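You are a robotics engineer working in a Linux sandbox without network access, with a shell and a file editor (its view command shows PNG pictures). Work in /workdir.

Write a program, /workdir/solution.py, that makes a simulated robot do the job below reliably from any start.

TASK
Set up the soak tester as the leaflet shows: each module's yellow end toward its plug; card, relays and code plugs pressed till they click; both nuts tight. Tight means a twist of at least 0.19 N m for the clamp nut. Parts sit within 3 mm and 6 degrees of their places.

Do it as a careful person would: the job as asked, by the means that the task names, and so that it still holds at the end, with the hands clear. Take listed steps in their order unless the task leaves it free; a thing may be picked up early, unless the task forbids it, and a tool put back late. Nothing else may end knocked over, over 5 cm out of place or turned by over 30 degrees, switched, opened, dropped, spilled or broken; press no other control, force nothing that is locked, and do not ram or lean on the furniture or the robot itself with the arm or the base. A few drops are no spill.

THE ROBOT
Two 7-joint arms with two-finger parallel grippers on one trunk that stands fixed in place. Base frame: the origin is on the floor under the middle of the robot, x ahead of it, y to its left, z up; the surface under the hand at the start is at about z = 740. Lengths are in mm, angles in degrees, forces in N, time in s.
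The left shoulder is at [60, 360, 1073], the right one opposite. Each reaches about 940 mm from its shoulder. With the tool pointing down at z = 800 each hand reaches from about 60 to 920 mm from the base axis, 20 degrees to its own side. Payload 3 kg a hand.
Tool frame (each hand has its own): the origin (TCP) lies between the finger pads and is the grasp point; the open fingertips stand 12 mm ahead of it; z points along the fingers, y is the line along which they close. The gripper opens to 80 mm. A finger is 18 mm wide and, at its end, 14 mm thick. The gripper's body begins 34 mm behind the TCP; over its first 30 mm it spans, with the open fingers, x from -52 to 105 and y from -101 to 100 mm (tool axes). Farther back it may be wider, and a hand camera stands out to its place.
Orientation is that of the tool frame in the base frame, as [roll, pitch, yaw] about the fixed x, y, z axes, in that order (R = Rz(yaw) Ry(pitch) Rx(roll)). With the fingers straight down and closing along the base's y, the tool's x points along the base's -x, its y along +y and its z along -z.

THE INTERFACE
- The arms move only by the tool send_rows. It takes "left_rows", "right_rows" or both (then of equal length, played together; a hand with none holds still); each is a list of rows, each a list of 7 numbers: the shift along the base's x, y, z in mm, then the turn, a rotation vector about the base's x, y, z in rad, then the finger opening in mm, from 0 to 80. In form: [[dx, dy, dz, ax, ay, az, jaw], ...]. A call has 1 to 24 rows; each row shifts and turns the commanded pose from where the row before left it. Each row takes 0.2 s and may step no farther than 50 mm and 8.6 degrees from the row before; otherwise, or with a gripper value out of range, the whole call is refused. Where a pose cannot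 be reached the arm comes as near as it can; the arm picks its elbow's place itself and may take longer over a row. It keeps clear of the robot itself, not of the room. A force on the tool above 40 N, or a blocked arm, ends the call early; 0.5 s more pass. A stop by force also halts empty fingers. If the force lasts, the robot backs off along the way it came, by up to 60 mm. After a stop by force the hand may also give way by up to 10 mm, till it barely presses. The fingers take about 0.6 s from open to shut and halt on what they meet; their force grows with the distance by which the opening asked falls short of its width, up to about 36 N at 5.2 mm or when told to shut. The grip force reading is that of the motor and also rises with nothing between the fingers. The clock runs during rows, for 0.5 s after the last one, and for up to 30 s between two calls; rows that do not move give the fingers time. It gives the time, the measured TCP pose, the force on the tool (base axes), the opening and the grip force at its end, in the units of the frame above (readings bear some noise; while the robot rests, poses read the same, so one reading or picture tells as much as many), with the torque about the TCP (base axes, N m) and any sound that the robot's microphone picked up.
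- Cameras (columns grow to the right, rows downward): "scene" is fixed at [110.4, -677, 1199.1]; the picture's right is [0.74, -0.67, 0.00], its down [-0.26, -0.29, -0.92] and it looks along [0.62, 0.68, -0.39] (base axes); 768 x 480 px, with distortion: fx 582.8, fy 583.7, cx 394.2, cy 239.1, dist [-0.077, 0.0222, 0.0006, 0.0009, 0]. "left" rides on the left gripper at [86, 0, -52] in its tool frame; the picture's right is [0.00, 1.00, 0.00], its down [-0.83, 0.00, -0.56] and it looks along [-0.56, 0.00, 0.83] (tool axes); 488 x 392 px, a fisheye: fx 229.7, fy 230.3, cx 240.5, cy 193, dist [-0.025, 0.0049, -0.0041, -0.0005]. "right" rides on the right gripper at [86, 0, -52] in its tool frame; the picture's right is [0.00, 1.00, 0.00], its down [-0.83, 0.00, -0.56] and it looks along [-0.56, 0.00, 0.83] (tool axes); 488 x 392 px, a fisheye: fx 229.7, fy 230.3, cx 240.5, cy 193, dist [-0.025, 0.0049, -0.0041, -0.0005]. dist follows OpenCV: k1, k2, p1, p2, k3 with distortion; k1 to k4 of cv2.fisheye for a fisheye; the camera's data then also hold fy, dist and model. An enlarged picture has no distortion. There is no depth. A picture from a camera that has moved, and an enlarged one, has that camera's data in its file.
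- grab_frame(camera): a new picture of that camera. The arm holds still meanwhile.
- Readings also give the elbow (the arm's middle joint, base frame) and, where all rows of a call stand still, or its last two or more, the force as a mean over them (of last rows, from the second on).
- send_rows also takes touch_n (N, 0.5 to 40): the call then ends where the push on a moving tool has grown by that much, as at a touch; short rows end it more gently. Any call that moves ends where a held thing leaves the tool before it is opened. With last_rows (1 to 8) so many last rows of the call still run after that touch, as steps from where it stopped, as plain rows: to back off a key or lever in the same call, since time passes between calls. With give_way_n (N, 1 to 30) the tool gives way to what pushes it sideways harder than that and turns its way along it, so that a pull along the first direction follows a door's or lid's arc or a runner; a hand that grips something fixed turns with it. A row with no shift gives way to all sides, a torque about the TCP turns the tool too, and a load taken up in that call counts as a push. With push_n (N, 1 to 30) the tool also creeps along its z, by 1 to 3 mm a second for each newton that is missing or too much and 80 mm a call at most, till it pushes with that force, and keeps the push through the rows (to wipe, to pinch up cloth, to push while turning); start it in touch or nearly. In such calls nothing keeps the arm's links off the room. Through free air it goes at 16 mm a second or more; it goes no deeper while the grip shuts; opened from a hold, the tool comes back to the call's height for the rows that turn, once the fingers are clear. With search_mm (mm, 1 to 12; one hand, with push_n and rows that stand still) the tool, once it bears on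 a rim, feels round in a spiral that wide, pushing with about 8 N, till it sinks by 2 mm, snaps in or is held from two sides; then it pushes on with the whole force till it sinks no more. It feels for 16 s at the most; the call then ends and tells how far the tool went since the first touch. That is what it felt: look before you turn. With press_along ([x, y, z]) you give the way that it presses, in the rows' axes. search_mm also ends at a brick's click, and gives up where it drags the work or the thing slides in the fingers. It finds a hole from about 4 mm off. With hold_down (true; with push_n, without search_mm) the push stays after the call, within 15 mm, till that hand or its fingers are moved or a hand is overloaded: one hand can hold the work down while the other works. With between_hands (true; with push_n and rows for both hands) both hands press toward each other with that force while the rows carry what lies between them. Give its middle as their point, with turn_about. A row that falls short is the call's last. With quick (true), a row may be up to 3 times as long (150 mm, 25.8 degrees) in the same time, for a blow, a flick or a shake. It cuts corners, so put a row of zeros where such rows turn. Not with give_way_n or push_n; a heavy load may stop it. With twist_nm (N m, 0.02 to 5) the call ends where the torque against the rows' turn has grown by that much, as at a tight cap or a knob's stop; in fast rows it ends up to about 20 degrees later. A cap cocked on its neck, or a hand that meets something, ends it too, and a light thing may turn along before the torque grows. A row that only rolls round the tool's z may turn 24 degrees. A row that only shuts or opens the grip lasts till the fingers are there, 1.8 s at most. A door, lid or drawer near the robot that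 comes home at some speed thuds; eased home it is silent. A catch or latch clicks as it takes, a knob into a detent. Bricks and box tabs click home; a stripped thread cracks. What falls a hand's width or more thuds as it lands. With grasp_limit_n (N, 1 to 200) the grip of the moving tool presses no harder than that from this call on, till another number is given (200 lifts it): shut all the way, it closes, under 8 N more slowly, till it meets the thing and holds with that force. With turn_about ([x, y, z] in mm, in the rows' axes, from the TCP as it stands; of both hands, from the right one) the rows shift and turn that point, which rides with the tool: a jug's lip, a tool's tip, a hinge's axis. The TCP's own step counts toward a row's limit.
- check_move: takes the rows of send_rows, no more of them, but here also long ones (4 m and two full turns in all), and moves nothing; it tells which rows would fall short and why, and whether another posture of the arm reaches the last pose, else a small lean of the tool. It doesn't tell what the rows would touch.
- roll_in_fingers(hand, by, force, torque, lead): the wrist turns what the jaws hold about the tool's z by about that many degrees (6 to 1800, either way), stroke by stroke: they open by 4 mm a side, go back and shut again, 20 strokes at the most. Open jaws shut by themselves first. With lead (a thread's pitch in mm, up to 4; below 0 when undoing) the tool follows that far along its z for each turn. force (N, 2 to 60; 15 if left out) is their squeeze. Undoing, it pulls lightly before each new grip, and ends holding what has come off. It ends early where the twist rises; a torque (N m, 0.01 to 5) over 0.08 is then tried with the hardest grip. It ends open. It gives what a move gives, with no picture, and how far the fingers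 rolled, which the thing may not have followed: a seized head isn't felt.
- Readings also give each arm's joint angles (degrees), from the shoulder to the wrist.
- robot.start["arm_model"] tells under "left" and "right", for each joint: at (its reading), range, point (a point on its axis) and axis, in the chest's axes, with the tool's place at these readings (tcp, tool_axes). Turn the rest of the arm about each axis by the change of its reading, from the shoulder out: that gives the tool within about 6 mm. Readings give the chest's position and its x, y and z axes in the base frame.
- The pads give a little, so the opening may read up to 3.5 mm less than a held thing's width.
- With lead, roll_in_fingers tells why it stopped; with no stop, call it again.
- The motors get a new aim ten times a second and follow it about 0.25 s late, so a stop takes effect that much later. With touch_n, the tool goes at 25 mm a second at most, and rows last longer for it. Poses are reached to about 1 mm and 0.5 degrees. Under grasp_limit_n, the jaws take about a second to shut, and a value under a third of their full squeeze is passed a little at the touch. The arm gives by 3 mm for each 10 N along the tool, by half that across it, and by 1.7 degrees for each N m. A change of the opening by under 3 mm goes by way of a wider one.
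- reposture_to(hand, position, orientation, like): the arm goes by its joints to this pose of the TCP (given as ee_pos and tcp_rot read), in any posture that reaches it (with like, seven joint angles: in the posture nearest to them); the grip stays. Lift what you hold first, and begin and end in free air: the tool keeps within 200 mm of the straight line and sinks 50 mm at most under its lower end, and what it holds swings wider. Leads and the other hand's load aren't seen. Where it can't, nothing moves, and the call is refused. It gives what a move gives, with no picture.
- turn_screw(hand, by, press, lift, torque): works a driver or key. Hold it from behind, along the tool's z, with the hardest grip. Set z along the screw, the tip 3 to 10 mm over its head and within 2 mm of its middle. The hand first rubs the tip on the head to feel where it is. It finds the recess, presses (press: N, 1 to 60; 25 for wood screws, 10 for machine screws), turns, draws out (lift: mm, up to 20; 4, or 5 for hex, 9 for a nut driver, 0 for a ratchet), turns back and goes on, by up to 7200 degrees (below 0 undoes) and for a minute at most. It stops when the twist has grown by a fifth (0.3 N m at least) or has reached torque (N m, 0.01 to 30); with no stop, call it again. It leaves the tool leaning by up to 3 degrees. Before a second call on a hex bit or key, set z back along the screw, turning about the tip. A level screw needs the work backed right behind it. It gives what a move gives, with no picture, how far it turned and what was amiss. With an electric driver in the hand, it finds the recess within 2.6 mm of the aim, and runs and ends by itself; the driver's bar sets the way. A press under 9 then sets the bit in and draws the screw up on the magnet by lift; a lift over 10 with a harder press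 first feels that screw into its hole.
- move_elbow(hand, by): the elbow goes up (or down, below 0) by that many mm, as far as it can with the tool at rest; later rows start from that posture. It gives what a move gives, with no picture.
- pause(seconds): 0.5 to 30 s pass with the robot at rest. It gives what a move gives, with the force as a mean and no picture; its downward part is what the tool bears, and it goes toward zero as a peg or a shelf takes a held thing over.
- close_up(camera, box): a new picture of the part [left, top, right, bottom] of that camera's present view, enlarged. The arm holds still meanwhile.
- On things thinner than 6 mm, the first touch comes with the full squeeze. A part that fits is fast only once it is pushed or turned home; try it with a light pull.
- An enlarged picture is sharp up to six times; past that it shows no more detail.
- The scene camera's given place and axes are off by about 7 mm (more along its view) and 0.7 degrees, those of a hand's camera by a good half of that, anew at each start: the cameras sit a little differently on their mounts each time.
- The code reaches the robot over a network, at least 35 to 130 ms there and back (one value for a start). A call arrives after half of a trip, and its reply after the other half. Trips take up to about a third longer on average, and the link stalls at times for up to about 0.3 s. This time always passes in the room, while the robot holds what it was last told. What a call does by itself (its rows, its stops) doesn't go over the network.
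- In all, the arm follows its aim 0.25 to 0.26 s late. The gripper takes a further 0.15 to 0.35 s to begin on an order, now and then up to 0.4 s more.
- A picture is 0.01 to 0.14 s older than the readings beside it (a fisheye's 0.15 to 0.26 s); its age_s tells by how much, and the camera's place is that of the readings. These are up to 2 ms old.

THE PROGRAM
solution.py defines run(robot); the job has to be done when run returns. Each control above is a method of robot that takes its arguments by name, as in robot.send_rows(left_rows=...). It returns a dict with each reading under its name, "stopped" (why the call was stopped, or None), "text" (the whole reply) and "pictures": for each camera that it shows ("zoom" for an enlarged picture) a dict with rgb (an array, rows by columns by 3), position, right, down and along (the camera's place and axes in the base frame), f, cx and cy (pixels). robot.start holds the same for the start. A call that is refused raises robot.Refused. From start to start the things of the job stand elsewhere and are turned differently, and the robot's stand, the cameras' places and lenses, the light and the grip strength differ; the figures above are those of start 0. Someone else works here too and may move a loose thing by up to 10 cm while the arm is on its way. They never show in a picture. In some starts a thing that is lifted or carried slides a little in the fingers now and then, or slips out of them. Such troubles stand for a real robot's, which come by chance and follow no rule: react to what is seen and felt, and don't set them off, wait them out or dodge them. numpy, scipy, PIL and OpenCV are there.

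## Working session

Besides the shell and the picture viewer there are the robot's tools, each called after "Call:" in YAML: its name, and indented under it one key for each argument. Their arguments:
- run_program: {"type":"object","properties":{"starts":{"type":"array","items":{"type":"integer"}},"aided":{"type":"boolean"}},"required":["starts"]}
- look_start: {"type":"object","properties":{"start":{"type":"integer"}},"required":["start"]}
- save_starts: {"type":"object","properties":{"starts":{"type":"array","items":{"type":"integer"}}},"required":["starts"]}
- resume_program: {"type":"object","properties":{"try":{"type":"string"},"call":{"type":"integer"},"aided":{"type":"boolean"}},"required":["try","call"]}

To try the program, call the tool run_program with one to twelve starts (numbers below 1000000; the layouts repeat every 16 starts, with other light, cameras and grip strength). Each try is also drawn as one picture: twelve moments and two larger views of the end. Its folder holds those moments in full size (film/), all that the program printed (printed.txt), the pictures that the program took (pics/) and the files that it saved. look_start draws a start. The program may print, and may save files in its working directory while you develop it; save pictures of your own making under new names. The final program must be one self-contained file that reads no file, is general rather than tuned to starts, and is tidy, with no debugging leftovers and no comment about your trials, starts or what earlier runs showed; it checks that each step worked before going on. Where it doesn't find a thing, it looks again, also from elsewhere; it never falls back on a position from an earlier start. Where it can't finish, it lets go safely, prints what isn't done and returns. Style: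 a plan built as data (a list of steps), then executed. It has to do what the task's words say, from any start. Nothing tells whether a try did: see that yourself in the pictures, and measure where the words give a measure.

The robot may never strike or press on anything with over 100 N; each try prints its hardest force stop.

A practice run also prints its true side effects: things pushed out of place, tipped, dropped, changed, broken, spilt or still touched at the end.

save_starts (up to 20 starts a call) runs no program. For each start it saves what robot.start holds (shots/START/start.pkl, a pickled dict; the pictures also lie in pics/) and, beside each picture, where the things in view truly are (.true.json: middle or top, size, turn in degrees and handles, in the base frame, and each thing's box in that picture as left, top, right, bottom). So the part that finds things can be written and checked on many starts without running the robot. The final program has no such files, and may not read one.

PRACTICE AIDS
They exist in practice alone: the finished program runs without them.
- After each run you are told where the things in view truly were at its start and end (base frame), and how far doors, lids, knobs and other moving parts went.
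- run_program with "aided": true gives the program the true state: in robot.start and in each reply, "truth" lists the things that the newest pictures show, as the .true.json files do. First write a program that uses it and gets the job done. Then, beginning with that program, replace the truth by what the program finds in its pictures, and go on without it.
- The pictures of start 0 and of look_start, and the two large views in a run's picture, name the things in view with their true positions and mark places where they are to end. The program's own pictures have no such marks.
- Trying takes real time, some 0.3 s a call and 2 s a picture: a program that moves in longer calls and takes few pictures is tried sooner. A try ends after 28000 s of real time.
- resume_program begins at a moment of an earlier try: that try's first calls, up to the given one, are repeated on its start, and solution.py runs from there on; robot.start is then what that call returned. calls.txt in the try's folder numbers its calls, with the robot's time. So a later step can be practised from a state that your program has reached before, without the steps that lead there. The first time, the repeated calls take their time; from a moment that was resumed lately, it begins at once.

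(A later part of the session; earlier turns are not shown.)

Call:
run_program:
  starts: [16,17,18,19,21,22,24,26,28,29,30,31]

```text
start 16: the program ran to its end; ended at 1602 s after 652 calls; force stops 0; side effects: none; picture: runs/016_start16/film.png
truly, at the start (base frame, mm): test socket middle [614.0, 19.0, 745.0], turned -75.0 degrees; test socket middle [685.0, 115.0, 745.0], turned -122.0 degrees; test socket middle [823.0, 154.0, 745.0], turned -64.0 degrees; test socket middle [688.0, 200.0, 745.0], turned -62.0 degrees; reference module middle [620.0, 279.0, 744.0], turned -121.0 degrees; reference module middle [790.0, 374.0, 744.0], turned -111.0 degrees; reference module middle [740.0, 274.0, 744.0], turned -57.0 degrees; reference module middle [683.0, 350.0, 744.0], turned -99.0 degrees; clamp bar middle [913.0, 123.0, 757.0], turned -82.0 degrees; logger card middle [903.0, -392.0, 769.0], turned -111.0 degrees; relay middle [743.0, -256.0, 750.0], turned -107.0 degrees; relay middle [792.0, -270.0, 750.0], turned -82.0 degrees; relay middle [671.0, -253.0, 750.0], turned -86.0 degrees; relay middle [835.0, -330.0, 750.0], turned -73.0 degrees; code plug middle [597.0, -299.0, 748.0], turned -85.0 degrees; code plug middle [645.0, -131.0, 748.0], turned -115.0 degrees
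truly, at the end (base frame, mm): test socket middle [780.0, -26.0, 759.0], turned -90.0 degrees; test socket middle [780.0, -74.0, 759.0], turned -90.0 degrees; test socket middle [780.0, -122.0, 759.0], turned -90.0 degrees; test socket middle [780.0, 22.0, 759.0], turned -90.0 degrees; reference module middle [780.0, -122.0, 766.0], turned -90.0 degrees; reference module middle [780.0, -26.0, 766.0], turned -90.0 degrees; reference module middle [780.0, -75.0, 766.0], turned -90.0 degrees; reference module middle [780.0, 22.0, 766.0], turned -90.0 degrees; clamp bar middle [788.0, -50.0, 771.0], turned -90.0 degrees; logger card middle [846.0, -50.0, 779.0], turned -90.0 degrees; relay middle [820.0, -74.0, 765.0], turned -90.0 degrees; relay middle [820.0, -122.0, 764.0], turned -90.0 degrees; relay middle [820.0, 22.0, 765.0], turned -90.0 degrees; relay middle [820.0, -26.0, 765.0], turned -90.0 degrees; code plug middle [738.0, 22.0, 763.0], turned -90.0 degrees; code plug middle [738.0, -26.0, 763.0], turned -90.0 degrees
socket 4: the socket is not where it was
module 4: no module is within reach

start 17: the program ran to its end; ended at 546 s after 280 calls; force stops 0; side effects: none; picture: runs/016_start17/film.png
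truly, at the start (base frame, mm): test socket middle [663.0, 26.0, 745.0], turned -111.0 degrees; test socket middle [668.0, 157.0, 745.0], turned -97.0 degrees; test socket middle [798.0, 154.0, 745.0], turned -81.0 degrees; test socket middle [804.0, 224.0, 745.0], turned -113.0 degrees; reference module middle [736.0, 237.0, 744.0], turned -119.0 degrees; reference module middle [651.0, 265.0, 744.0], turned -98.0 degrees; reference module middle [723.0, 291.0, 744.0], turned -69.0 degrees; reference module middle [804.0, 286.0, 744.0], turned -121.0 degrees; clamp bar middle [884.0, 276.0, 757.0], turned -94.0 degrees; logger card middle [929.0, -387.0, 769.0], turned -85.0 degrees; relay middle [691.0, -196.0, 750.0], turned -98.0 degrees; relay middle [793.0, -232.0, 750.0], turned -102.0 degrees; relay middle [751.0, -293.0, 750.0], turned -78.0 degrees; relay middle [661.0, -358.0, 750.0], turned -119.0 degrees; code plug middle [787.0, -360.0, 748.0], turned -82.0 degrees; code plug middle [693.0, -119.0, 748.0], turned -92.0 degrees
truly, at the end (base frame, mm): test socket middle [780.0, 22.0, 759.0], turned -90.0 degrees; test socket middle [704.0, -26.0, 755.0], turned -91.0 degrees; test socket middle [780.0, -26.0, 759.0], turned -90.0 degrees; test socket middle [780.0, -75.0, 759.0], turned -90.0 degrees; reference module middle [736.0, 237.0, 744.0], turned -119.0 degrees; reference module middle [651.0, 265.0, 744.0], turned -98.0 degrees; reference module middle [723.0, 291.0, 744.0], turned -69.0 degrees; reference module middle [804.0, 286.0, 744.0], turned -121.0 degrees; clamp bar middle [884.0, 276.0, 757.0], turned -94.0 degrees; logger card middle [929.0, -387.0, 769.0], turned -85.0 degrees; relay middle [691.0, -196.0, 750.0], turned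 -98.0 degrees; relay middle [793.0, -232.0, 750.0], turned -102.0 degrees; relay middle [751.0, -293.0, 750.0], turned -78.0 degrees; relay middle [661.0, -358.0, 750.0], turned -119.0 degrees; code plug middle [787.0, -360.0, 748.0], turned -82.0 degrees; code plug middle [693.0, -119.0, 748.0], turned -92.0 degrees
socket 2: the right arm was stopped: stopped in row 20 (right hand): the held thing left the tool; the commanded pose is now the measured one
socket 4: the socket is not where it was
socket 4: the socket is not where it was
socket 4: the socket is not where it was
socket 4: the socket is not where it was
NOT DONE socket 4: given up

start 18: the program ran to its end; ended at 1757 s after 702 calls; force stops 0; side effects: none; picture: runs/016_start18/film.png
truly, at the start (base frame, mm): test socket middle [697.0, 113.0, 745.0], turned -55.0 degrees; test socket middle [709.0, 214.0, 745.0], turned -101.0 degrees; test socket middle [808.0, 155.0, 745.0], turned -81.0 degrees; test socket middle [774.0, 226.0, 745.0], turned -84.0 degrees; reference module middle [614.0, 199.0, 744.0], turned -80.0 degrees; reference module middle [709.0, 285.0, 744.0], turned -70.0 degrees; reference module middle [833.0, 229.0, 744.0], turned -61.0 degrees; reference module middle [837.0, 350.0, 744.0], turned -131.0 degrees; clamp bar middle [906.0, 214.0, 757.0], turned -82.0 degrees; logger card middle [859.0, -392.0, 769.0], turned -61.0 degrees; relay middle [688.0, -146.0, 750.0], turned -90.0 degrees; relay middle [698.0, -206.0, 750.0], turned -83.0 degrees; relay middle [679.0, -377.0, 750.0], turned -80.0 degrees; relay middle [765.0, -454.0, 750.0], turned -70.0 degrees; code plug middle [630.0, -299.0, 748.0], turned -83.0 degrees; code plug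 middle [750.0, -204.0, 748.0], turned -86.0 degrees
truly, at the end (base frame, mm): test socket middle [780.0, -27.0, 759.0], turned 90.0 degrees; test socket middle [780.0, -123.0, 759.0], turned -90.0 degrees; test socket middle [780.0, -74.0, 759.0], turned -90.0 degrees; test socket middle [780.0, 21.0, 759.0], turned -90.0 degrees; reference module middle [780.0, 21.0, 766.0], turned -91.0 degrees; reference module middle [779.0, -27.0, 766.0], turned -90.0 degrees; reference module middle [779.0, -74.0, 766.0], turned -90.0 degrees; reference module middle [780.0, -123.0, 766.0], turned -90.0 degrees; clamp bar middle [788.0, -51.0, 771.0], turned -90.0 degrees; logger card middle [846.0, -50.0, 779.0], turned -90.0 degrees; relay middle [820.0, 22.0, 764.0], turned -90.0 degrees; relay middle [820.0, -26.0, 764.0], turned -90.0 degrees; relay middle [820.0, -74.0, 764.0], turned -90.0 degrees; relay middle [820.0, -122.0, 764.0], turned -90.0 degrees; code plug middle [738.0, 22.0, 763.0], turned -90.0 degrees; code plug middle [738.0, -26.0, 763.0], turned 90.0 degrees

start 19: the program ran to its end; ended at 1672 s after 688 calls; force stops 0; side effects: none; picture: runs/016_start19/film.png
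truly, at the start (base frame, mm): test socket middle [596.0, 94.0, 745.0], turned -82.0 degrees; test socket middle [658.0, 230.0, 745.0], turned -75.0 degrees; test socket middle [687.0, 74.0, 745.0], turned -87.0 degrees; test socket middle [810.0, 133.0, 745.0], turned -112.0 degrees; reference module middle [766.0, 215.0, 744.0], turned -132.0 degrees; reference module middle [680.0, 356.0, 744.0], turned -99.0 degrees; reference module middle [837.0, 237.0, 744.0], turned -64.0 degrees; reference module middle [837.0, 320.0, 744.0], turned -108.0 degrees; clamp bar middle [887.0, 270.0, 757.0], turned -93.0 degrees; logger card middle [835.0, -347.0, 769.0], turned -79.0 degrees; relay middle [672.0, -217.0, 750.0], turned -112.0 degrees; relay middle [771.0, -225.0, 750.0], turned -59.0 degrees; relay middle [771.0, -348.0, 750.0], turned -121.0 degrees; relay middle [685.0, -454.0, 750.0], turned -71.0 degrees; code plug middle [628.0, -230.0, 748.0], turned -59.0 degrees; code plug middle [689.0, -146.0, 748.0], turned -58.0 degrees
truly, at the end (base frame, mm): test socket middle [780.0, 22.0, 759.0], turned -90.0 degrees; test socket middle [780.0, -26.0, 759.0], turned 90.0 degrees; test socket middle [780.0, -74.0, 759.0], turned -90.0 degrees; test socket middle [780.0, -123.0, 759.0], turned 90.0 degrees; reference module middle [780.0, -122.0, 766.0], turned -90.0 degrees; reference module middle [780.0, 22.0, 766.0], turned -90.0 degrees; reference module middle [780.0, -74.0, 766.0], turned -90.0 degrees; reference module middle [780.0, -27.0, 766.0], turned -90.0 degrees; clamp bar middle [788.0, -51.0, 771.0], turned 90.0 degrees; logger card middle [846.0, -50.0, 779.0], turned -90.0 degrees; relay middle [820.0, 22.0, 764.0], turned -90.0 degrees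; relay middle [820.0, -122.0, 764.0], turned -91.0 degrees; relay middle [820.0, -74.0, 764.0], turned -90.0 degrees; relay middle [820.0, -26.0, 764.0], turned -90.0 degrees; code plug middle [738.0, 22.0, 763.0], turned -90.0 degrees; code plug middle [738.0, -26.0, 763.0], turned -91.0 degrees

start 21: the program ran to its end; ended at 1152 s after 723 calls; force stops 0; side effects: none; picture: runs/016_start21/film.png
truly, at the start (base frame, mm): test socket middle [640.0, 154.0, 745.0], turned -80.0 degrees; test socket middle [707.0, 229.0, 745.0], turned -84.0 degrees; test socket middle [723.0, 121.0, 745.0], turned -83.0 degrees; test socket middle [810.0, 177.0, 745.0], turned -46.0 degrees; reference module middle [831.0, 272.0, 744.0], turned -89.0 degrees; reference module middle [766.0, 241.0, 744.0], turned -103.0 degrees; reference module middle [751.0, 289.0, 744.0], turned -104.0 degrees; reference module middle [758.0, 335.0, 744.0], turned -73.0 degrees; clamp bar middle [887.0, 232.0, 757.0], turned -92.0 degrees; logger card middle [894.0, -357.0, 769.0], turned -98.0 degrees; relay middle [775.0, -212.0, 750.0], turned -92.0 degrees; relay middle [820.0, -294.0, 750.0], turned -82.0 degrees; relay middle [661.0, -311.0, 750.0], turned -70.0 degrees; relay middle [656.0, -354.0, 750.0], turned -68.0 degrees; code plug middle [593.0, -269.0, 748.0], turned -133.0 degrees; code plug middle [615.0, -134.0, 748.0], turned -85.0 degrees
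truly, at the end (base frame, mm): test socket middle [780.0, -26.0, 759.0], turned -90.0 degrees; test socket middle [780.0, 22.0, 759.0], turned -90.0 degrees; test socket middle [780.0, -75.0, 759.0], turned -90.0 degrees; test socket middle [780.0, -122.0, 759.0], turned -90.0 degrees; reference module middle [780.0, 22.0, 766.0], turned -90.0 degrees; reference module middle [780.0, -26.0, 766.0], turned -90.0 degrees; reference module middle [779.0, -74.0, 766.0], turned -90.0 degrees; reference module middle [781.0, -121.0, 766.0], turned -90.0 degrees; clamp bar middle [887.0, 232.0, 757.0], turned -92.0 degrees; logger card middle [914.0, -359.0, 754.0], turned -98.0 degrees; relay middle [775.0, -212.0, 750.0], turned -92.0 degrees; relay middle [820.0, -294.0, 750.0], turned -82.0 degrees; relay middle [661.0, -311.0, 750.0], turned -70.0 degrees; relay middle [656.0, -354.0, 750.0], turned -68.0 degrees; code plug middle [593.0, -269.0, 748.0], turned -133.0 degrees; code plug middle [615.0, -134.0, 748.0], turned -85.0 degrees
socket 4: the left arm was stopped: stopped in row 11 (left hand): the held thing left the tool; the commanded pose is now the measured one
socket 4: the left arm was stopped: stopped in row 12 (left hand): the held thing left the tool; the commanded pose is now the measured one
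module 2: the left arm was stopped: stopped in row 13 (left hand): the held thing left the tool; the commanded pose is now the measured one
module 3: the left arm was stopped: stopped in row 12 (left hand): the held thing left the tool; the commanded pose is now the measured one
module 3: the module does not go in
card: the card is not where it was
card: the card does not go in
card: the right arm was stopped: stopped in row 3 (right hand): the force on the tool changed by as much as was asked; the commanded pose now lies on the row's line, as far along as the tool got
card: no card is within reach
card: no card is within reach
NOT DONE card: given up

start 22: the program ran to its end; ended at 1549 s after 711 calls; force stops 0; side effects: none; picture: runs/016_start22/film.png
truly, at the start (base frame, mm): test socket middle [612.0, 106.0, 745.0], turned -71.0 degrees; test socket middle [679.0, 198.0, 745.0], turned -116.0 degrees; test socket middle [777.0, 115.0, 745.0], turned -117.0 degrees; test socket middle [753.0, 226.0, 745.0], turned -92.0 degrees; reference module middle [620.0, 195.0, 744.0], turned -122.0 degrees; reference module middle [729.0, 355.0, 744.0], turned -48.0 degrees; reference module middle [786.0, 300.0, 744.0], turned -90.0 degrees; reference module middle [801.0, 384.0, 744.0], turned -89.0 degrees; clamp bar middle [857.0, 255.0, 757.0], turned -86.0 degrees; logger card middle [890.0, -380.0, 769.0], turned -117.0 degrees; relay middle [776.0, -205.0, 750.0], turned -88.0 degrees; relay middle [739.0, -280.0, 750.0], turned -90.0 degrees; relay middle [808.0, -363.0, 750.0], turned -62.0 degrees; relay middle [831.0, -458.0, 750.0], turned -106.0 degrees; code plug middle [708.0, -365.0, 748.0], turned -71.0 degrees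; code plug middle [629.0, -144.0, 748.0], turned -84.0 degrees
truly, at the end (base frame, mm): test socket middle [780.0, -27.0, 759.0], turned -90.0 degrees; test socket middle [780.0, -74.0, 759.0], turned -90.0 degrees; test socket middle [780.0, -122.0, 759.0], turned 90.0 degrees; test socket middle [780.0, 22.0, 759.0], turned -90.0 degrees; reference module middle [780.0, -73.0, 766.0], turned -90.0 degrees; reference module middle [780.0, -122.0, 766.0], turned -91.0 degrees; reference module middle [780.0, -27.0, 766.0], turned -91.0 degrees; reference module middle [780.0, 22.0, 766.0], turned -90.0 degrees; clamp bar middle [787.0, -51.0, 771.0], turned -90.0 degrees; logger card middle [846.0, -50.0, 779.0], turned -90.0 degrees; relay middle [820.0, -122.0, 765.0], turned 90.0 degrees; relay middle [820.0, -74.0, 764.0], turned -90.0 degrees; relay middle [820.0, -26.0, 764.0], turned -90.0 degrees; relay middle [820.0, 22.0, 765.0], turned -90.0 degrees; code plug middle [738.0, 22.0, 763.0], turned -90.0 degrees; code plug middle [738.0, -26.0, 763.0], turned -90.0 degrees

start 24: the program ran to its end; ended at 1591 s after 695 calls; force stops 0; side effects: none; picture: runs/016_start24/film.png
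truly, at the start (base frame, mm): test socket middle [628.0, 89.0, 745.0], turned -84.0 degrees; test socket middle [688.0, 206.0, 745.0], turned -76.0 degrees; test socket middle [783.0, 136.0, 745.0], turned -109.0 degrees; test socket middle [779.0, 191.0, 745.0], turned -93.0 degrees; reference module middle [623.0, 265.0, 744.0], turned -74.0 degrees; reference module middle [732.0, 345.0, 744.0], turned -117.0 degrees; reference module middle [784.0, 246.0, 744.0], turned -100.0 degrees; reference module middle [705.0, 285.0, 744.0], turned -90.0 degrees; clamp bar middle [874.0, 197.0, 757.0], turned -82.0 degrees; logger card middle [891.0, -383.0, 769.0], turned -58.0 degrees; relay middle [641.0, -149.0, 750.0], turned -51.0 degrees; relay middle [772.0, -259.0, 750.0], turned -73.0 degrees; relay middle [661.0, -239.0, 750.0], turned -95.0 degrees; relay middle [767.0, -388.0, 750.0], turned -112.0 degrees; code plug middle [675.0, -371.0, 748.0], turned -78.0 degrees; code plug middle [650.0, -204.0, 748.0], turned -101.0 degrees
truly, at the end (base frame, mm): test socket middle [780.0, 22.0, 759.0], turned -90.0 degrees; test socket middle [780.0, -26.0, 759.0], turned 90.0 degrees; test socket middle [780.0, -75.0, 759.0], turned -90.0 degrees; test socket middle [780.0, -123.0, 759.0], turned -90.0 degrees; reference module middle [780.0, -27.0, 766.0], turned -90.0 degrees; reference module middle [780.0, -123.0, 766.0], turned -90.0 degrees; reference module middle [780.0, 22.0, 766.0], turned -90.0 degrees; reference module middle [779.0, -75.0, 766.0], turned -90.0 degrees; clamp bar middle [788.0, -50.0, 771.0], turned -90.0 degrees; logger card middle [846.0, -50.0, 779.0], turned -90.0 degrees; relay middle [820.0, 22.0, 764.0], turned -90.0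 degrees; relay middle [820.0, -26.0, 764.0], turned -90.0 degrees; relay middle [820.0, -122.0, 765.0], turned -90.0 degrees; relay middle [820.0, -74.0, 764.0], turned -90.0 degrees; code plug middle [738.0, 22.0, 763.0], turned -90.0 degrees; code plug middle [738.0, -26.0, 763.0], turned -90.0 degrees

start 26: the program ran to its end; ended at 1504 s after 665 calls; force stops 0; side effects: none; picture: runs/016_start26/film.png
truly, at the start (base frame, mm): test socket middle [626.0, 106.0, 745.0], turned -67.0 degrees; test socket middle [709.0, 209.0, 745.0], turned -106.0 degrees; test socket middle [672.0, 30.0, 745.0], turned -106.0 degrees; test socket middle [783.0, 131.0, 745.0], turned -114.0 degrees; reference module middle [767.0, 242.0, 744.0], turned -85.0 degrees; reference module middle [635.0, 205.0, 744.0], turned -71.0 degrees; reference module middle [770.0, 290.0, 744.0], turned -113.0 degrees; reference module middle [817.0, 230.0, 744.0], turned -80.0 degrees; clamp bar middle [937.0, 234.0, 757.0], turned -120.0 degrees; logger card middle [875.0, -412.0, 769.0], turned -79.0 degrees; relay middle [704.0, -150.0, 750.0], turned -110.0 degrees; relay middle [809.0, -236.0, 750.0], turned -105.0 degrees; relay middle [753.0, -353.0, 750.0], turned -100.0 degrees; relay middle [782.0, -449.0, 750.0], turned -86.0 degrees; code plug middle [601.0, -264.0, 748.0], turned -106.0 degrees; code plug middle [615.0, -142.0, 748.0], turned -51.0 degrees
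truly, at the end (base frame, mm): test socket middle [780.0, 22.0, 759.0], turned -90.0 degrees; test socket middle [780.0, -75.0, 759.0], turned -90.0 degrees; test socket middle [780.0, -26.0, 759.0], turned -90.0 degrees; test socket middle [780.0, -122.0, 759.0], turned -90.0 degrees; reference module middle [780.0, 22.0, 766.0], turned -90.0 degrees; reference module middle [780.0, -27.0, 766.0], turned -90.0 degrees; reference module middle [779.0, -75.0, 766.0], turned -90.0 degrees; reference module middle [780.0, -123.0, 766.0], turned -90.0 degrees; clamp bar middle [788.0, -51.0, 771.0], turned 90.0 degrees; logger card middle [846.0, -50.0, 779.0], turned -91.0 degrees; relay middle [820.0, -122.0, 764.0], turned -90.0 degrees; relay middle [820.0, -74.0, 764.0], turned -90.0 degrees; relay middle [820.0, -26.0, 764.0], turned -90.0 degrees; relay middle [820.0, 22.0, 764.0], turned -90.0 degrees; code plug middle [738.0, 22.0, 763.0], turned -90.0 degrees; code plug middle [738.0, -26.0, 763.0], turned -90.0 degrees

start 28: the program ran to its end; ended at 1706 s after 759 calls; force stops 0; side effects: none; picture: runs/016_start28/film.png
truly, at the start (base frame, mm): test socket middle [642.0, 60.0, 745.0], turned -75.0 degrees; test socket middle [622.0, 219.0, 745.0], turned -84.0 degrees; test socket middle [735.0, 120.0, 745.0], turned -126.0 degrees; test socket middle [797.0, 194.0, 745.0], turned -48.0 degrees; reference module middle [625.0, 305.0, 744.0], turned -62.0 degrees; reference module middle [718.0, 218.0, 744.0], turned -57.0 degrees; reference module middle [715.0, 265.0, 744.0], turned -70.0 degrees; reference module middle [832.0, 342.0, 744.0], turned -90.0 degrees; clamp bar middle [895.0, 166.0, 757.0], turned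 -82.0 degrees; logger card middle [855.0, -356.0, 769.0], turned -81.0 degrees; relay middle [697.0, -126.0, 750.0], turned -104.0 degrees; relay middle [804.0, -210.0, 750.0], turned -98.0 degrees; relay middle [754.0, -266.0, 750.0], turned -77.0 degrees; relay middle [665.0, -379.0, 750.0], turned -95.0 degrees; code plug middle [760.0, -383.0, 748.0], turned -121.0 degrees; code plug middle [652.0, -216.0, 748.0], turned -76.0 degrees
truly, at the end (base frame, mm): test socket middle [780.0, -26.0, 759.0], turned -90.0 degrees; test socket middle [780.0, 21.0, 759.0], turned -90.0 degrees; test socket middle [780.0, -122.0, 759.0], turned -90.0 degrees; test socket middle [780.0, -74.0, 759.0], turned -90.0 degrees; reference module middle [779.0, -27.0, 766.0], turned -90.0 degrees; reference module middle [779.0, -122.0, 766.0], turned -90.0 degrees; reference module middle [779.0, -75.0, 766.0], turned -90.0 degrees; reference module middle [780.0, 21.0, 766.0], turned -90.0 degrees; clamp bar middle [788.0, -50.0, 771.0], turned -90.0 degrees; logger card middle [846.0, -50.0, 779.0], turned -90.0 degrees; relay middle [820.0, 22.0, 764.0], turned -90.0 degrees; relay middle [820.0, -122.0, 765.0], turned -90.0 degrees; relay middle [820.0, -74.0, 765.0], turned -90.0 degrees; relay middle [820.0, -26.0, 765.0], turned -90.0 degrees; code plug middle [738.0, 22.0, 763.0], turned -90.0 degrees; code plug middle [738.0, -26.0, 763.0], turned -90.0 degrees

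start 29: the program ran to its end; ended at 878 s after 541 calls; force stops 0; side effects: none; picture: runs/016_start29/film.png
truly, at the start (base frame, mm): test socket middle [622.0, 115.0, 745.0], turned -118.0 degrees; test socket middle [670.0, 224.0, 745.0], turned -80.0 degrees; test socket middle [753.0, 127.0, 745.0], turned -66.0 degrees; test socket middle [834.0, 198.0, 745.0], turned -100.0 degrees; reference module middle [738.0, 250.0, 744.0], turned -93.0 degrees; reference module middle [647.0, 289.0, 744.0], turned -47.0 degrees; reference module middle [739.0, 196.0, 744.0], turned -81.0 degrees; reference module middle [777.0, 351.0, 744.0], turned -112.0 degrees; clamp bar middle [922.0, 267.0, 757.0], turned -84.0 degrees; logger card middle [843.0, -389.0, 769.0], turned -120.0 degrees; relay middle [642.0, -238.0, 750.0], turned -90.0 degrees; relay middle [758.0, -207.0, 750.0], turned -99.0 degrees; relay middle [669.0, -278.0, 750.0], turned -117.0 degrees; relay middle [832.0, -289.0, 750.0], turned -70.0 degrees; code plug middle [667.0, -372.0, 748.0], turned -131.0 degrees; code plug middle [805.0, -222.0, 748.0], turned -119.0 degrees
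truly, at the end (base frame, mm): test socket middle [780.0, -26.0, 759.0], turned -90.0 degrees; test socket middle [780.0, -74.0, 759.0], turned -90.0 degrees; test socket middle [780.0, -123.0, 759.0], turned -90.0 degrees; test socket middle [780.0, 21.0, 759.0], turned -90.0 degrees; reference module middle [780.0, 22.0, 766.0], turned -90.0 degrees; reference module middle [780.0, -122.0, 766.0], turned -91.0 degrees; reference module middle [780.0, -27.0, 766.0], turned -90.0 degrees; reference module middle [780.0, -74.0, 766.0], turned -90.0 degrees; clamp bar middle [922.0, 267.0, 757.0], turned -84.0 degrees; logger card middle [959.0, -68.0, 743.0], turned 94.0 degrees; relay middle [642.0, -238.0, 750.0], turned -90.0 degrees; relay middle [758.0, -207.0, 750.0], turned -99.0 degrees; relay middle [669.0, -278.0, 750.0], turned -117.0 degrees; relay middle [832.0, -289.0, 750.0], turned -70.0 degrees; code plug middle [667.0, -372.0, 748.0], turned -131.0 degrees; code plug middle [805.0, -222.0, 748.0], turned -119.0 degrees
socket 4: the right arm was stopped: stopped in row 11 (right hand): the held thing left the tool; the commanded pose is now the measured one
module 1: the module does not go in
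card: the right arm was stopped: stopped in row 17 (right hand): the held thing left the tool; the commanded pose is now the measured one
card: no card is within reach
card: no card is within reach
card: no card is within reach
NOT DONE card: given up

start 30: the program ran to its end; ended at 1432 s after 714 calls; force stops 0; side effects: none; picture: runs/016_start30/film.png
truly, at the start (base frame, mm): test socket middle [592.0, 130.0, 745.0], turned -89.0 degrees; test socket middle [645.0, 248.0, 745.0], turned -120.0 degrees; test socket middle [753.0, 144.0, 745.0], turned -127.0 degrees; test socket middle [676.0, 134.0, 745.0], turned -45.0 degrees; reference module middle [592.0, 179.0, 744.0], turned -120.0 degrees; reference module middle [679.0, 349.0, 744.0], turned -79.0 degrees; reference module middle [741.0, 293.0, 744.0], turned -84.0 degrees; reference module middle [783.0, 242.0, 744.0], turned -72.0 degrees; clamp bar middle [880.0, 187.0, 757.0], turned -82.0 degrees; logger card middle [865.0, -367.0, 769.0], turned -79.0 degrees; relay middle [678.0, -127.0, 750.0], turned -63.0 degrees; relay middle [800.0, -322.0, 750.0], turned -121.0 degrees; relay middle [756.0, -277.0, 750.0], turned -116.0 degrees; relay middle [669.0, -444.0, 750.0], turned -71.0 degrees; code plug middle [752.0, -369.0, 748.0], turned -85.0 degrees; code plug middle [682.0, -233.0, 748.0], turned -114.0 degrees
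truly, at the end (base frame, mm): test socket middle [780.0, 22.0, 759.0], turned -90.0 degrees; test socket middle [780.0, -74.0, 759.0], turned -90.0 degrees; test socket middle [780.0, -122.0, 759.0], turned -90.0 degrees; test socket middle [780.0, -26.0, 759.0], turned 90.0 degrees; reference module middle [780.0, 22.0, 766.0], turned -90.0 degrees; reference module middle [781.0, -74.0, 766.0], turned -90.0 degrees; reference module middle [779.0, -25.0, 766.0], turned -90.0 degrees; reference module middle [780.0, -122.0, 766.0], turned -90.0 degrees; clamp bar middle [787.0, -50.0, 771.0], turned -90.0 degrees; logger card middle [846.0, -50.0, 779.0], turned -90.0 degrees; relay middle [820.0, 22.0, 764.0], turned -90.0 degrees; relay middle [820.0, -74.0, 764.0], turned -90.0 degrees; relay middle [820.0, -122.0, 765.0], turned 90.0 degrees; relay middle [820.0, -26.0, 764.0], turned -90.0 degrees; code plug middle [738.0, 22.0, 763.0], turned -90.0 degrees; code plug middle [738.0, -26.0, 763.0], turned -90.0 degrees
right nut: the nut does not lie right
right nut: the nut is not where it was
right nut: no nut is within reach
right nut: no nut is within reach
right nut: no nut is within reach
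NOT DONE right nut: given up

start 31: the program ran to its end; ended at 1607 s after 708 calls; force stops 0; side effects: none; picture: runs/016_start31/film.png
truly, at the start (base frame, mm): test socket middle [671.0, 133.0, 745.0], turned -76.0 degrees; test socket middle [594.0, 112.0, 745.0], turned -103.0 degrees; test socket middle [782.0, 127.0, 745.0], turned -100.0 degrees; test socket middle [757.0, 208.0, 745.0], turned -85.0 degrees; reference module middle [617.0, 295.0, 744.0], turned -100.0 degrees; reference module middle [588.0, 228.0, 744.0], turned -127.0 degrees; reference module middle [690.0, 233.0, 744.0], turned -55.0 degrees; reference module middle [730.0, 359.0, 744.0], turned -60.0 degrees; clamp bar middle [886.0, 215.0, 757.0], turned -111.0 degrees; logger card middle [930.0, -355.0, 769.0], turned -125.0 degrees; relay middle [644.0, -142.0, 750.0], turned -54.0 degrees; relay middle [655.0, -268.0, 750.0], turned -104.0 degrees; relay middle [813.0, -289.0, 750.0], turned -97.0 degrees; relay middle [813.0, -411.0, 750.0], turned -69.0 degrees; code plug middle [696.0, -345.0, 748.0], turned -126.0 degrees; code plug middle [828.0, -201.0, 748.0], turned -75.0 degrees
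truly, at the end (base frame, mm): test socket middle [780.0, -26.0, 759.0], turned -90.0 degrees; test socket middle [780.0, 22.0, 759.0], turned -90.0 degrees; test socket middle [780.0, -122.0, 759.0], turned -90.0 degrees; test socket middle [780.0, -75.0, 759.0], turned -90.0 degrees; reference module middle [780.0, 22.0, 766.0], turned -90.0 degrees; reference module middle [780.0, -75.0, 766.0], turned -90.0 degrees; reference module middle [780.0, -122.0, 766.0], turned -90.0 degrees; reference module middle [781.0, -27.0, 766.0], turned -90.0 degrees; clamp bar middle [787.0, -50.0, 771.0], turned 90.0 degrees; logger card middle [846.0, -50.0, 779.0], turned -90.0 degrees; relay middle [820.0, 22.0, 764.0], turned -90.0 degrees; relay middle [820.0, -26.0, 764.0], turned -90.0 degrees; relay middle [820.0, -122.0, 764.0], turned -90.0 degrees; relay middle [820.0, -74.0, 765.0], turned -90.0 degrees; code plug middle [738.0, 22.0, 763.0], turned -90.0 degrees; code plug middle [738.0, -26.0, 763.0], turned -90.0 degrees
socket 4: the socket is not where it was
```

```bash
cd /workdir; for s in 16 18 19 22 24 26 28 30 31; do echo == $s; grep -E 'roll|probe|on stud' runs/016_start$s/log.txt | sed 's/the twist at the wrist rose to the torque asked for/TWIST/; s/  */ /g; s/, /,/g' | cut -c1-190; done
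```

```text
== 16
 on stud 7.55 [-0.06 0.13] [-0.1 0.7 0.7] 595
 roll 3.77 None 1120.0 7 39.0 
 roll 1.16 None 900.0 6 39.0 
 roll 1.14 TWIST 135.0 4 39.6 
 probe 37.0 [(0.9,0.34)] 
 on stud 7.62 [-1.18 0.18] [0. 0.5 0.4] 626
 roll 4.82 None 1000.0 7 38.7 
 roll 0.92 None 900.0 6 38.7 
 roll -0.67 None 529.0 7 38.7 
 roll -0.88 None 343.0 9 38.7 
 roll -0.77 TWIST 330.0 4 38.7 
 probe 37.1 [(0.8,0.14),(2.2,0.23),(3.9,0.42)] 
 probe 37.3 [(1.0,0.39)] 
== 18
 on stud 7.57 [-0.18 0.3 ] [-0.4 0.9 0.3] 603
 roll 3.88 None 1120.0 7 40.1 
 roll 1.71 None 900.0 6 39.8 
 roll 1.85 None 309.0 7 38.9 
 roll 2.56 None 564.0 10 38.9 
 roll 2.87 TWIST 456.0 5 38.6 
 probe 39.9 [(0.8,0.19),(2.5,0.15),(4.1,0.06),(5.7,-0.03),(7.1,-0.05),(8.7,-0.07),(14.4,0.12),(20.0,0.31),(26.2,0.3),(32.6,0.12),(38.7,0.08),(44.3,0.23)] 
 on stud 7.72 [0.16 0.13] [-0.5 -0.3 -0.2] 665
 roll 3.82 None 1000.0 7 40.4 
 roll 1.02 None 900.0 6 40.7 
 roll -0.08 TWIST 260.0 4 39.7 
 probe 40.1 [(1.1,0.17),(2.6,0.21),(4.3,0.2),(5.7,0.1),(7.3,0.16),(8.9,0.15),(14.9,0.04),(20.6,0.26),(26.6,0.39)] 
 probe 39.5 [(0.8,0.15),(2.7,0.11),(4.2,0.04),(5.7,0.1),(7.1,0.12),(8.8,0.06),(14.5,0.16),(20.0,0.45)] 
== 19
 on stud 8.01 [-0. 0.13] [-0.4 0.3 0.8] 581
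 roll 5.31 None 1130.0 7 38.8 
 roll 2.81 None 890.0 6 38.8 
 roll 3.11 None 503.0 7 38.9 
 roll 3.81 TWIST 535.0 7 39.8 
 probe 23.1 [(1.2,0.18),(3.0,0.11),(4.4,0.11),(6.0,0.11),(7.4,0.09),(9.1,0.03),(14.9,0.04),(21.2,0.02),(26.6,0.27),(32.7,0.14),(39.1,0.09),(45.1,0.01)] 
 on stud 7.85 [0.1 0.51] [0.5 0.9 0.1] 643
 roll 4.74 None 1010.0 7 40.2 
 roll 1.84 None 890.0 6 39.7 
 roll 0.25 None 776.0 7 38.9 
 roll -0.06 TWIST 239.0 5 38.8 
 probe 23.5 [(1.3,0.16),(3.0,0.08),(4.2,0.15),(6.0,0.09),(7.3,0.06),(8.7,0.04),(14.8,-0.01),(20.8,0.13),(26.5,0.24),(32.7,0.12),(38.9,0.06),(45.0,-0.07)] 
 probe 22.8 [(1.1,0.13),(2.5,0.17),(4.1,0.22),(5.6,0.19),(7.2,0.14),(8.9,0.14),(15.0,0.05),(21.0,-0.04),(26.7,0.21),(32.6,0.23),(38.6,0.11),(44.8,0.08)] 
== 22
 on stud 7.73 [0.03 0.25] [-0.1 0.2 0.3] 606
 roll 3.94 None 1120.0 7 38.8 
 roll 2.84 None 900.0 6 38.7 
 roll 2.84 TWIST 135.0 3 38.7 
 probe 22.4 [(1.1,0.26),(2.9,0.18),(4.2,0.19),(5.7,0.2),(7.2,0.13),(8.9,0.13),(14.9,0.07),(21.3,0.04),(26.7,0.19),(32.7,0.17),(38.5,0.18),(44.9,0.07)] 
 on stud 7.54 [0.76 0.18] [-0.7 0.2 0. ] 667
 roll 3.14 None 1000.0 7 40.1 
 roll -0.07 None 900.0 6 39.7 
 roll -1.05 TWIST 286.0 4 38.4 
 probe 21.9 [(1.5,0.11),(3.1,0.09),(4.2,0.07),(5.8,0.13),(7.5,0.07),(9.1,0.06),(14.6,0.13),(20.8,0.12),(26.7,0.2),(32.9,0.04),(39.1,0.06),(44.6,0.13)] 
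 probe 22.1 [(1.3,0.21),(2.7,0.21),(4.5,0.09),(5.9,0.08),(7.4,0.21),(8.8,0.15),(15.2,0.05),(21.0,0.08),(26.8,0.23),(32.9,0.21),(39.0,0.11),(45.0,0.13)] 
== 24
 on stud 7.52 [ 0.26 -0.06] [ 0.1 -0.4 -0.4] 594
 roll 4.22 None 1120.0 7 40.0 
 roll 0.82 None 900.0 6 38.8 
 roll 0.92 None 709.0 9 38.8 
 roll 0.92 TWIST 1.0 2 38.8 
 probe 27.4 [(1.2,0.2),(2.5,0.23),(4.2,0.12),(5.7,0.07),(7.1,0.1),(8.9,0.14),(15.1,0.0),(20.6,0.29),(26.3,0.27),(32.9,0.18),(38.9,0.11),(44.9,0.06)] 
 on stud 7.66 [-0.16 0.02] [ 0.6 -0.6 0.3] 654
 roll 4.56 None 1000.0 7 39.6 
 roll 2.15 None 900.0 6 38.9 
 roll 1.07 TWIST 286.0 4 38.9 
 probe 28.4 [(1.3,0.06),(2.9,0.02),(4.2,0.1),(5.8,0.18),(7.1,0.14),(8.6,0.22),(14.5,0.31),(20.5,0.28),(26.9,0.07),(32.9,0.03),(39.0,0.01),(44.7,0.27)] 
 probe 27.7 [(1.1,0.07),(2.5,0.14),(4.3,0.2),(5.8,0.19),(7.1,0.17),(8.7,0.19),(15.0,0.09),(20.7,0.21),(26.3,0.39)] 
== 26
 on stud 7.85 [0.02 0.08] [ 0.2 -0.1 0.2] 578
 roll 3.76 None 1120.0 7 38.6 
 roll 2.57 None 900.0 6 38.6 
 roll 2.66 TWIST 135.0 3 38.7 
 probe 41.9 [(1.0,0.29),(2.4,0.25),(4.1,0.23),(5.4,0.18),(7.2,0.15),(8.9,0.16),(14.5,0.11),(20.3,0.21),(26.1,0.31),(32.1,0.44)] 
 on stud 7.62 [0.33 0.15] [-0.3 0.5 -0.3] 635
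 roll 3.81 None 1000.0 7 39.3 
 roll 1.51 None 900.0 6 39.5 
 roll 0.42 TWIST 286.0 4 39.9 
 probe 42.6 [(0.8,0.19),(2.5,0.07),(4.1,0.21),(5.5,0.1),(7.0,0.1),(8.6,0.16),(14.6,0.14),(20.3,0.3),(26.1,0.44)] 
 probe 42.5 [(1.2,0.45)] 
== 28
 on stud 7.53 [ 0.49 -0.05] [-0.2 -0.3 0.1] 673
 roll 2.76 None 1120.0 7 39.0 
 roll 0.35 None 900.0 6 39.0 
 roll 0.7 None 554.0 7 38.8 
 roll 0.69 TWIST 498.0 7 39.7 
 probe 37.2 [(0.9,0.19),(2.6,0.3),(4.2,0.32),(5.4,0.24),(6.9,0.19),(8.6,0.16),(14.8,0.07),(21.2,-0.08),(26.5,0.29),(32.2,0.38)] 
 on stud 7.9 [-0.03 0.12] [-0.3 -0.5 0.2] 732
 roll 5.3 None 1000.0 7 38.9 
 roll 2.3 None 900.0 6 38.9 
 roll 1.09 TWIST 320.0 6 38.9 
 probe 37.0 [(0.8,0.17),(2.4,0.3),(3.8,0.23),(5.6,0.22),(6.7,0.33),(8.4,0.39)] 
 probe 36.9 [(0.8,0.37)] 
== 30
 on stud 7.93 [ 0.13 -0.03] [ 1.2 0.6 -0.1] 577
 roll 4.03 None 1120.0 7 39.5 
 roll 0.44 None 900.0 6 40.4 
 roll 0.33 None 309.0 7 39.9 
 roll 0.43 TWIST 2.0 2 38.8 
 probe 34.1 [(1.3,0.05),(3.0,-0.07),(4.5,-0.04),(5.7,0.18),(7.2,0.18),(8.4,0.11),(14.3,0.33),(20.4,0.29),(26.6,0.08),(32.6,0.09),(38.9,-0.04),(44.5,0.31)] 
 on stud 7.55 [0.08 0.09] [ 1.9 0. -2.1] 620
 roll 8.36 the grip shut on nothing 100.0 2 0.1 
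 probe 34.2 [(1.3,0.13),(2.6,0.18),(4.0,0.17),(5.6,0.14),(7.1,0.18),(8.6,0.11),(14.8,0.2),(20.6,0.17),(26.6,0.15),(32.7,0.14),(38.5,0.21),(44.6,0.12)] 
== 31
 on stud 7.58 [ 0.26 -0.11] [0.2 0.1 0.3] 620
 roll 4.08 None 1120.0 7 39.2 
 roll 1.18 None 900.0 6 39.8 
 roll 0.78 TWIST 134.0 3 38.9 
 probe 36.2 [(1.1,0.25),(2.5,0.13),(4.3,0.08),(5.7,0.2),(7.3,0.08),(8.9,0.1),(14.7,0.22),(20.5,0.35)] 
 on stud 7.44 [-0.44 -0. ] [0.2 2. 1. ] 675
 roll 3.25 None 1000.0 7 38.7 
 roll 0.14 None 900.0 6 38.6 
 roll -1.36 TWIST 260.0 4 38.7 
 probe 35.8 [(1.4,0.32),(3.1,0.24),(4.1,0.31),(5.7,0.32),(7.3,0.47)] 
 probe 35.9 [(0.9,0.17),(2.9,0.21),(4.2,0.14),(5.6,0.2),(7.3,0.08),(8.9,0.17),(15.2,0.01),(20.6,0.34)] 
```

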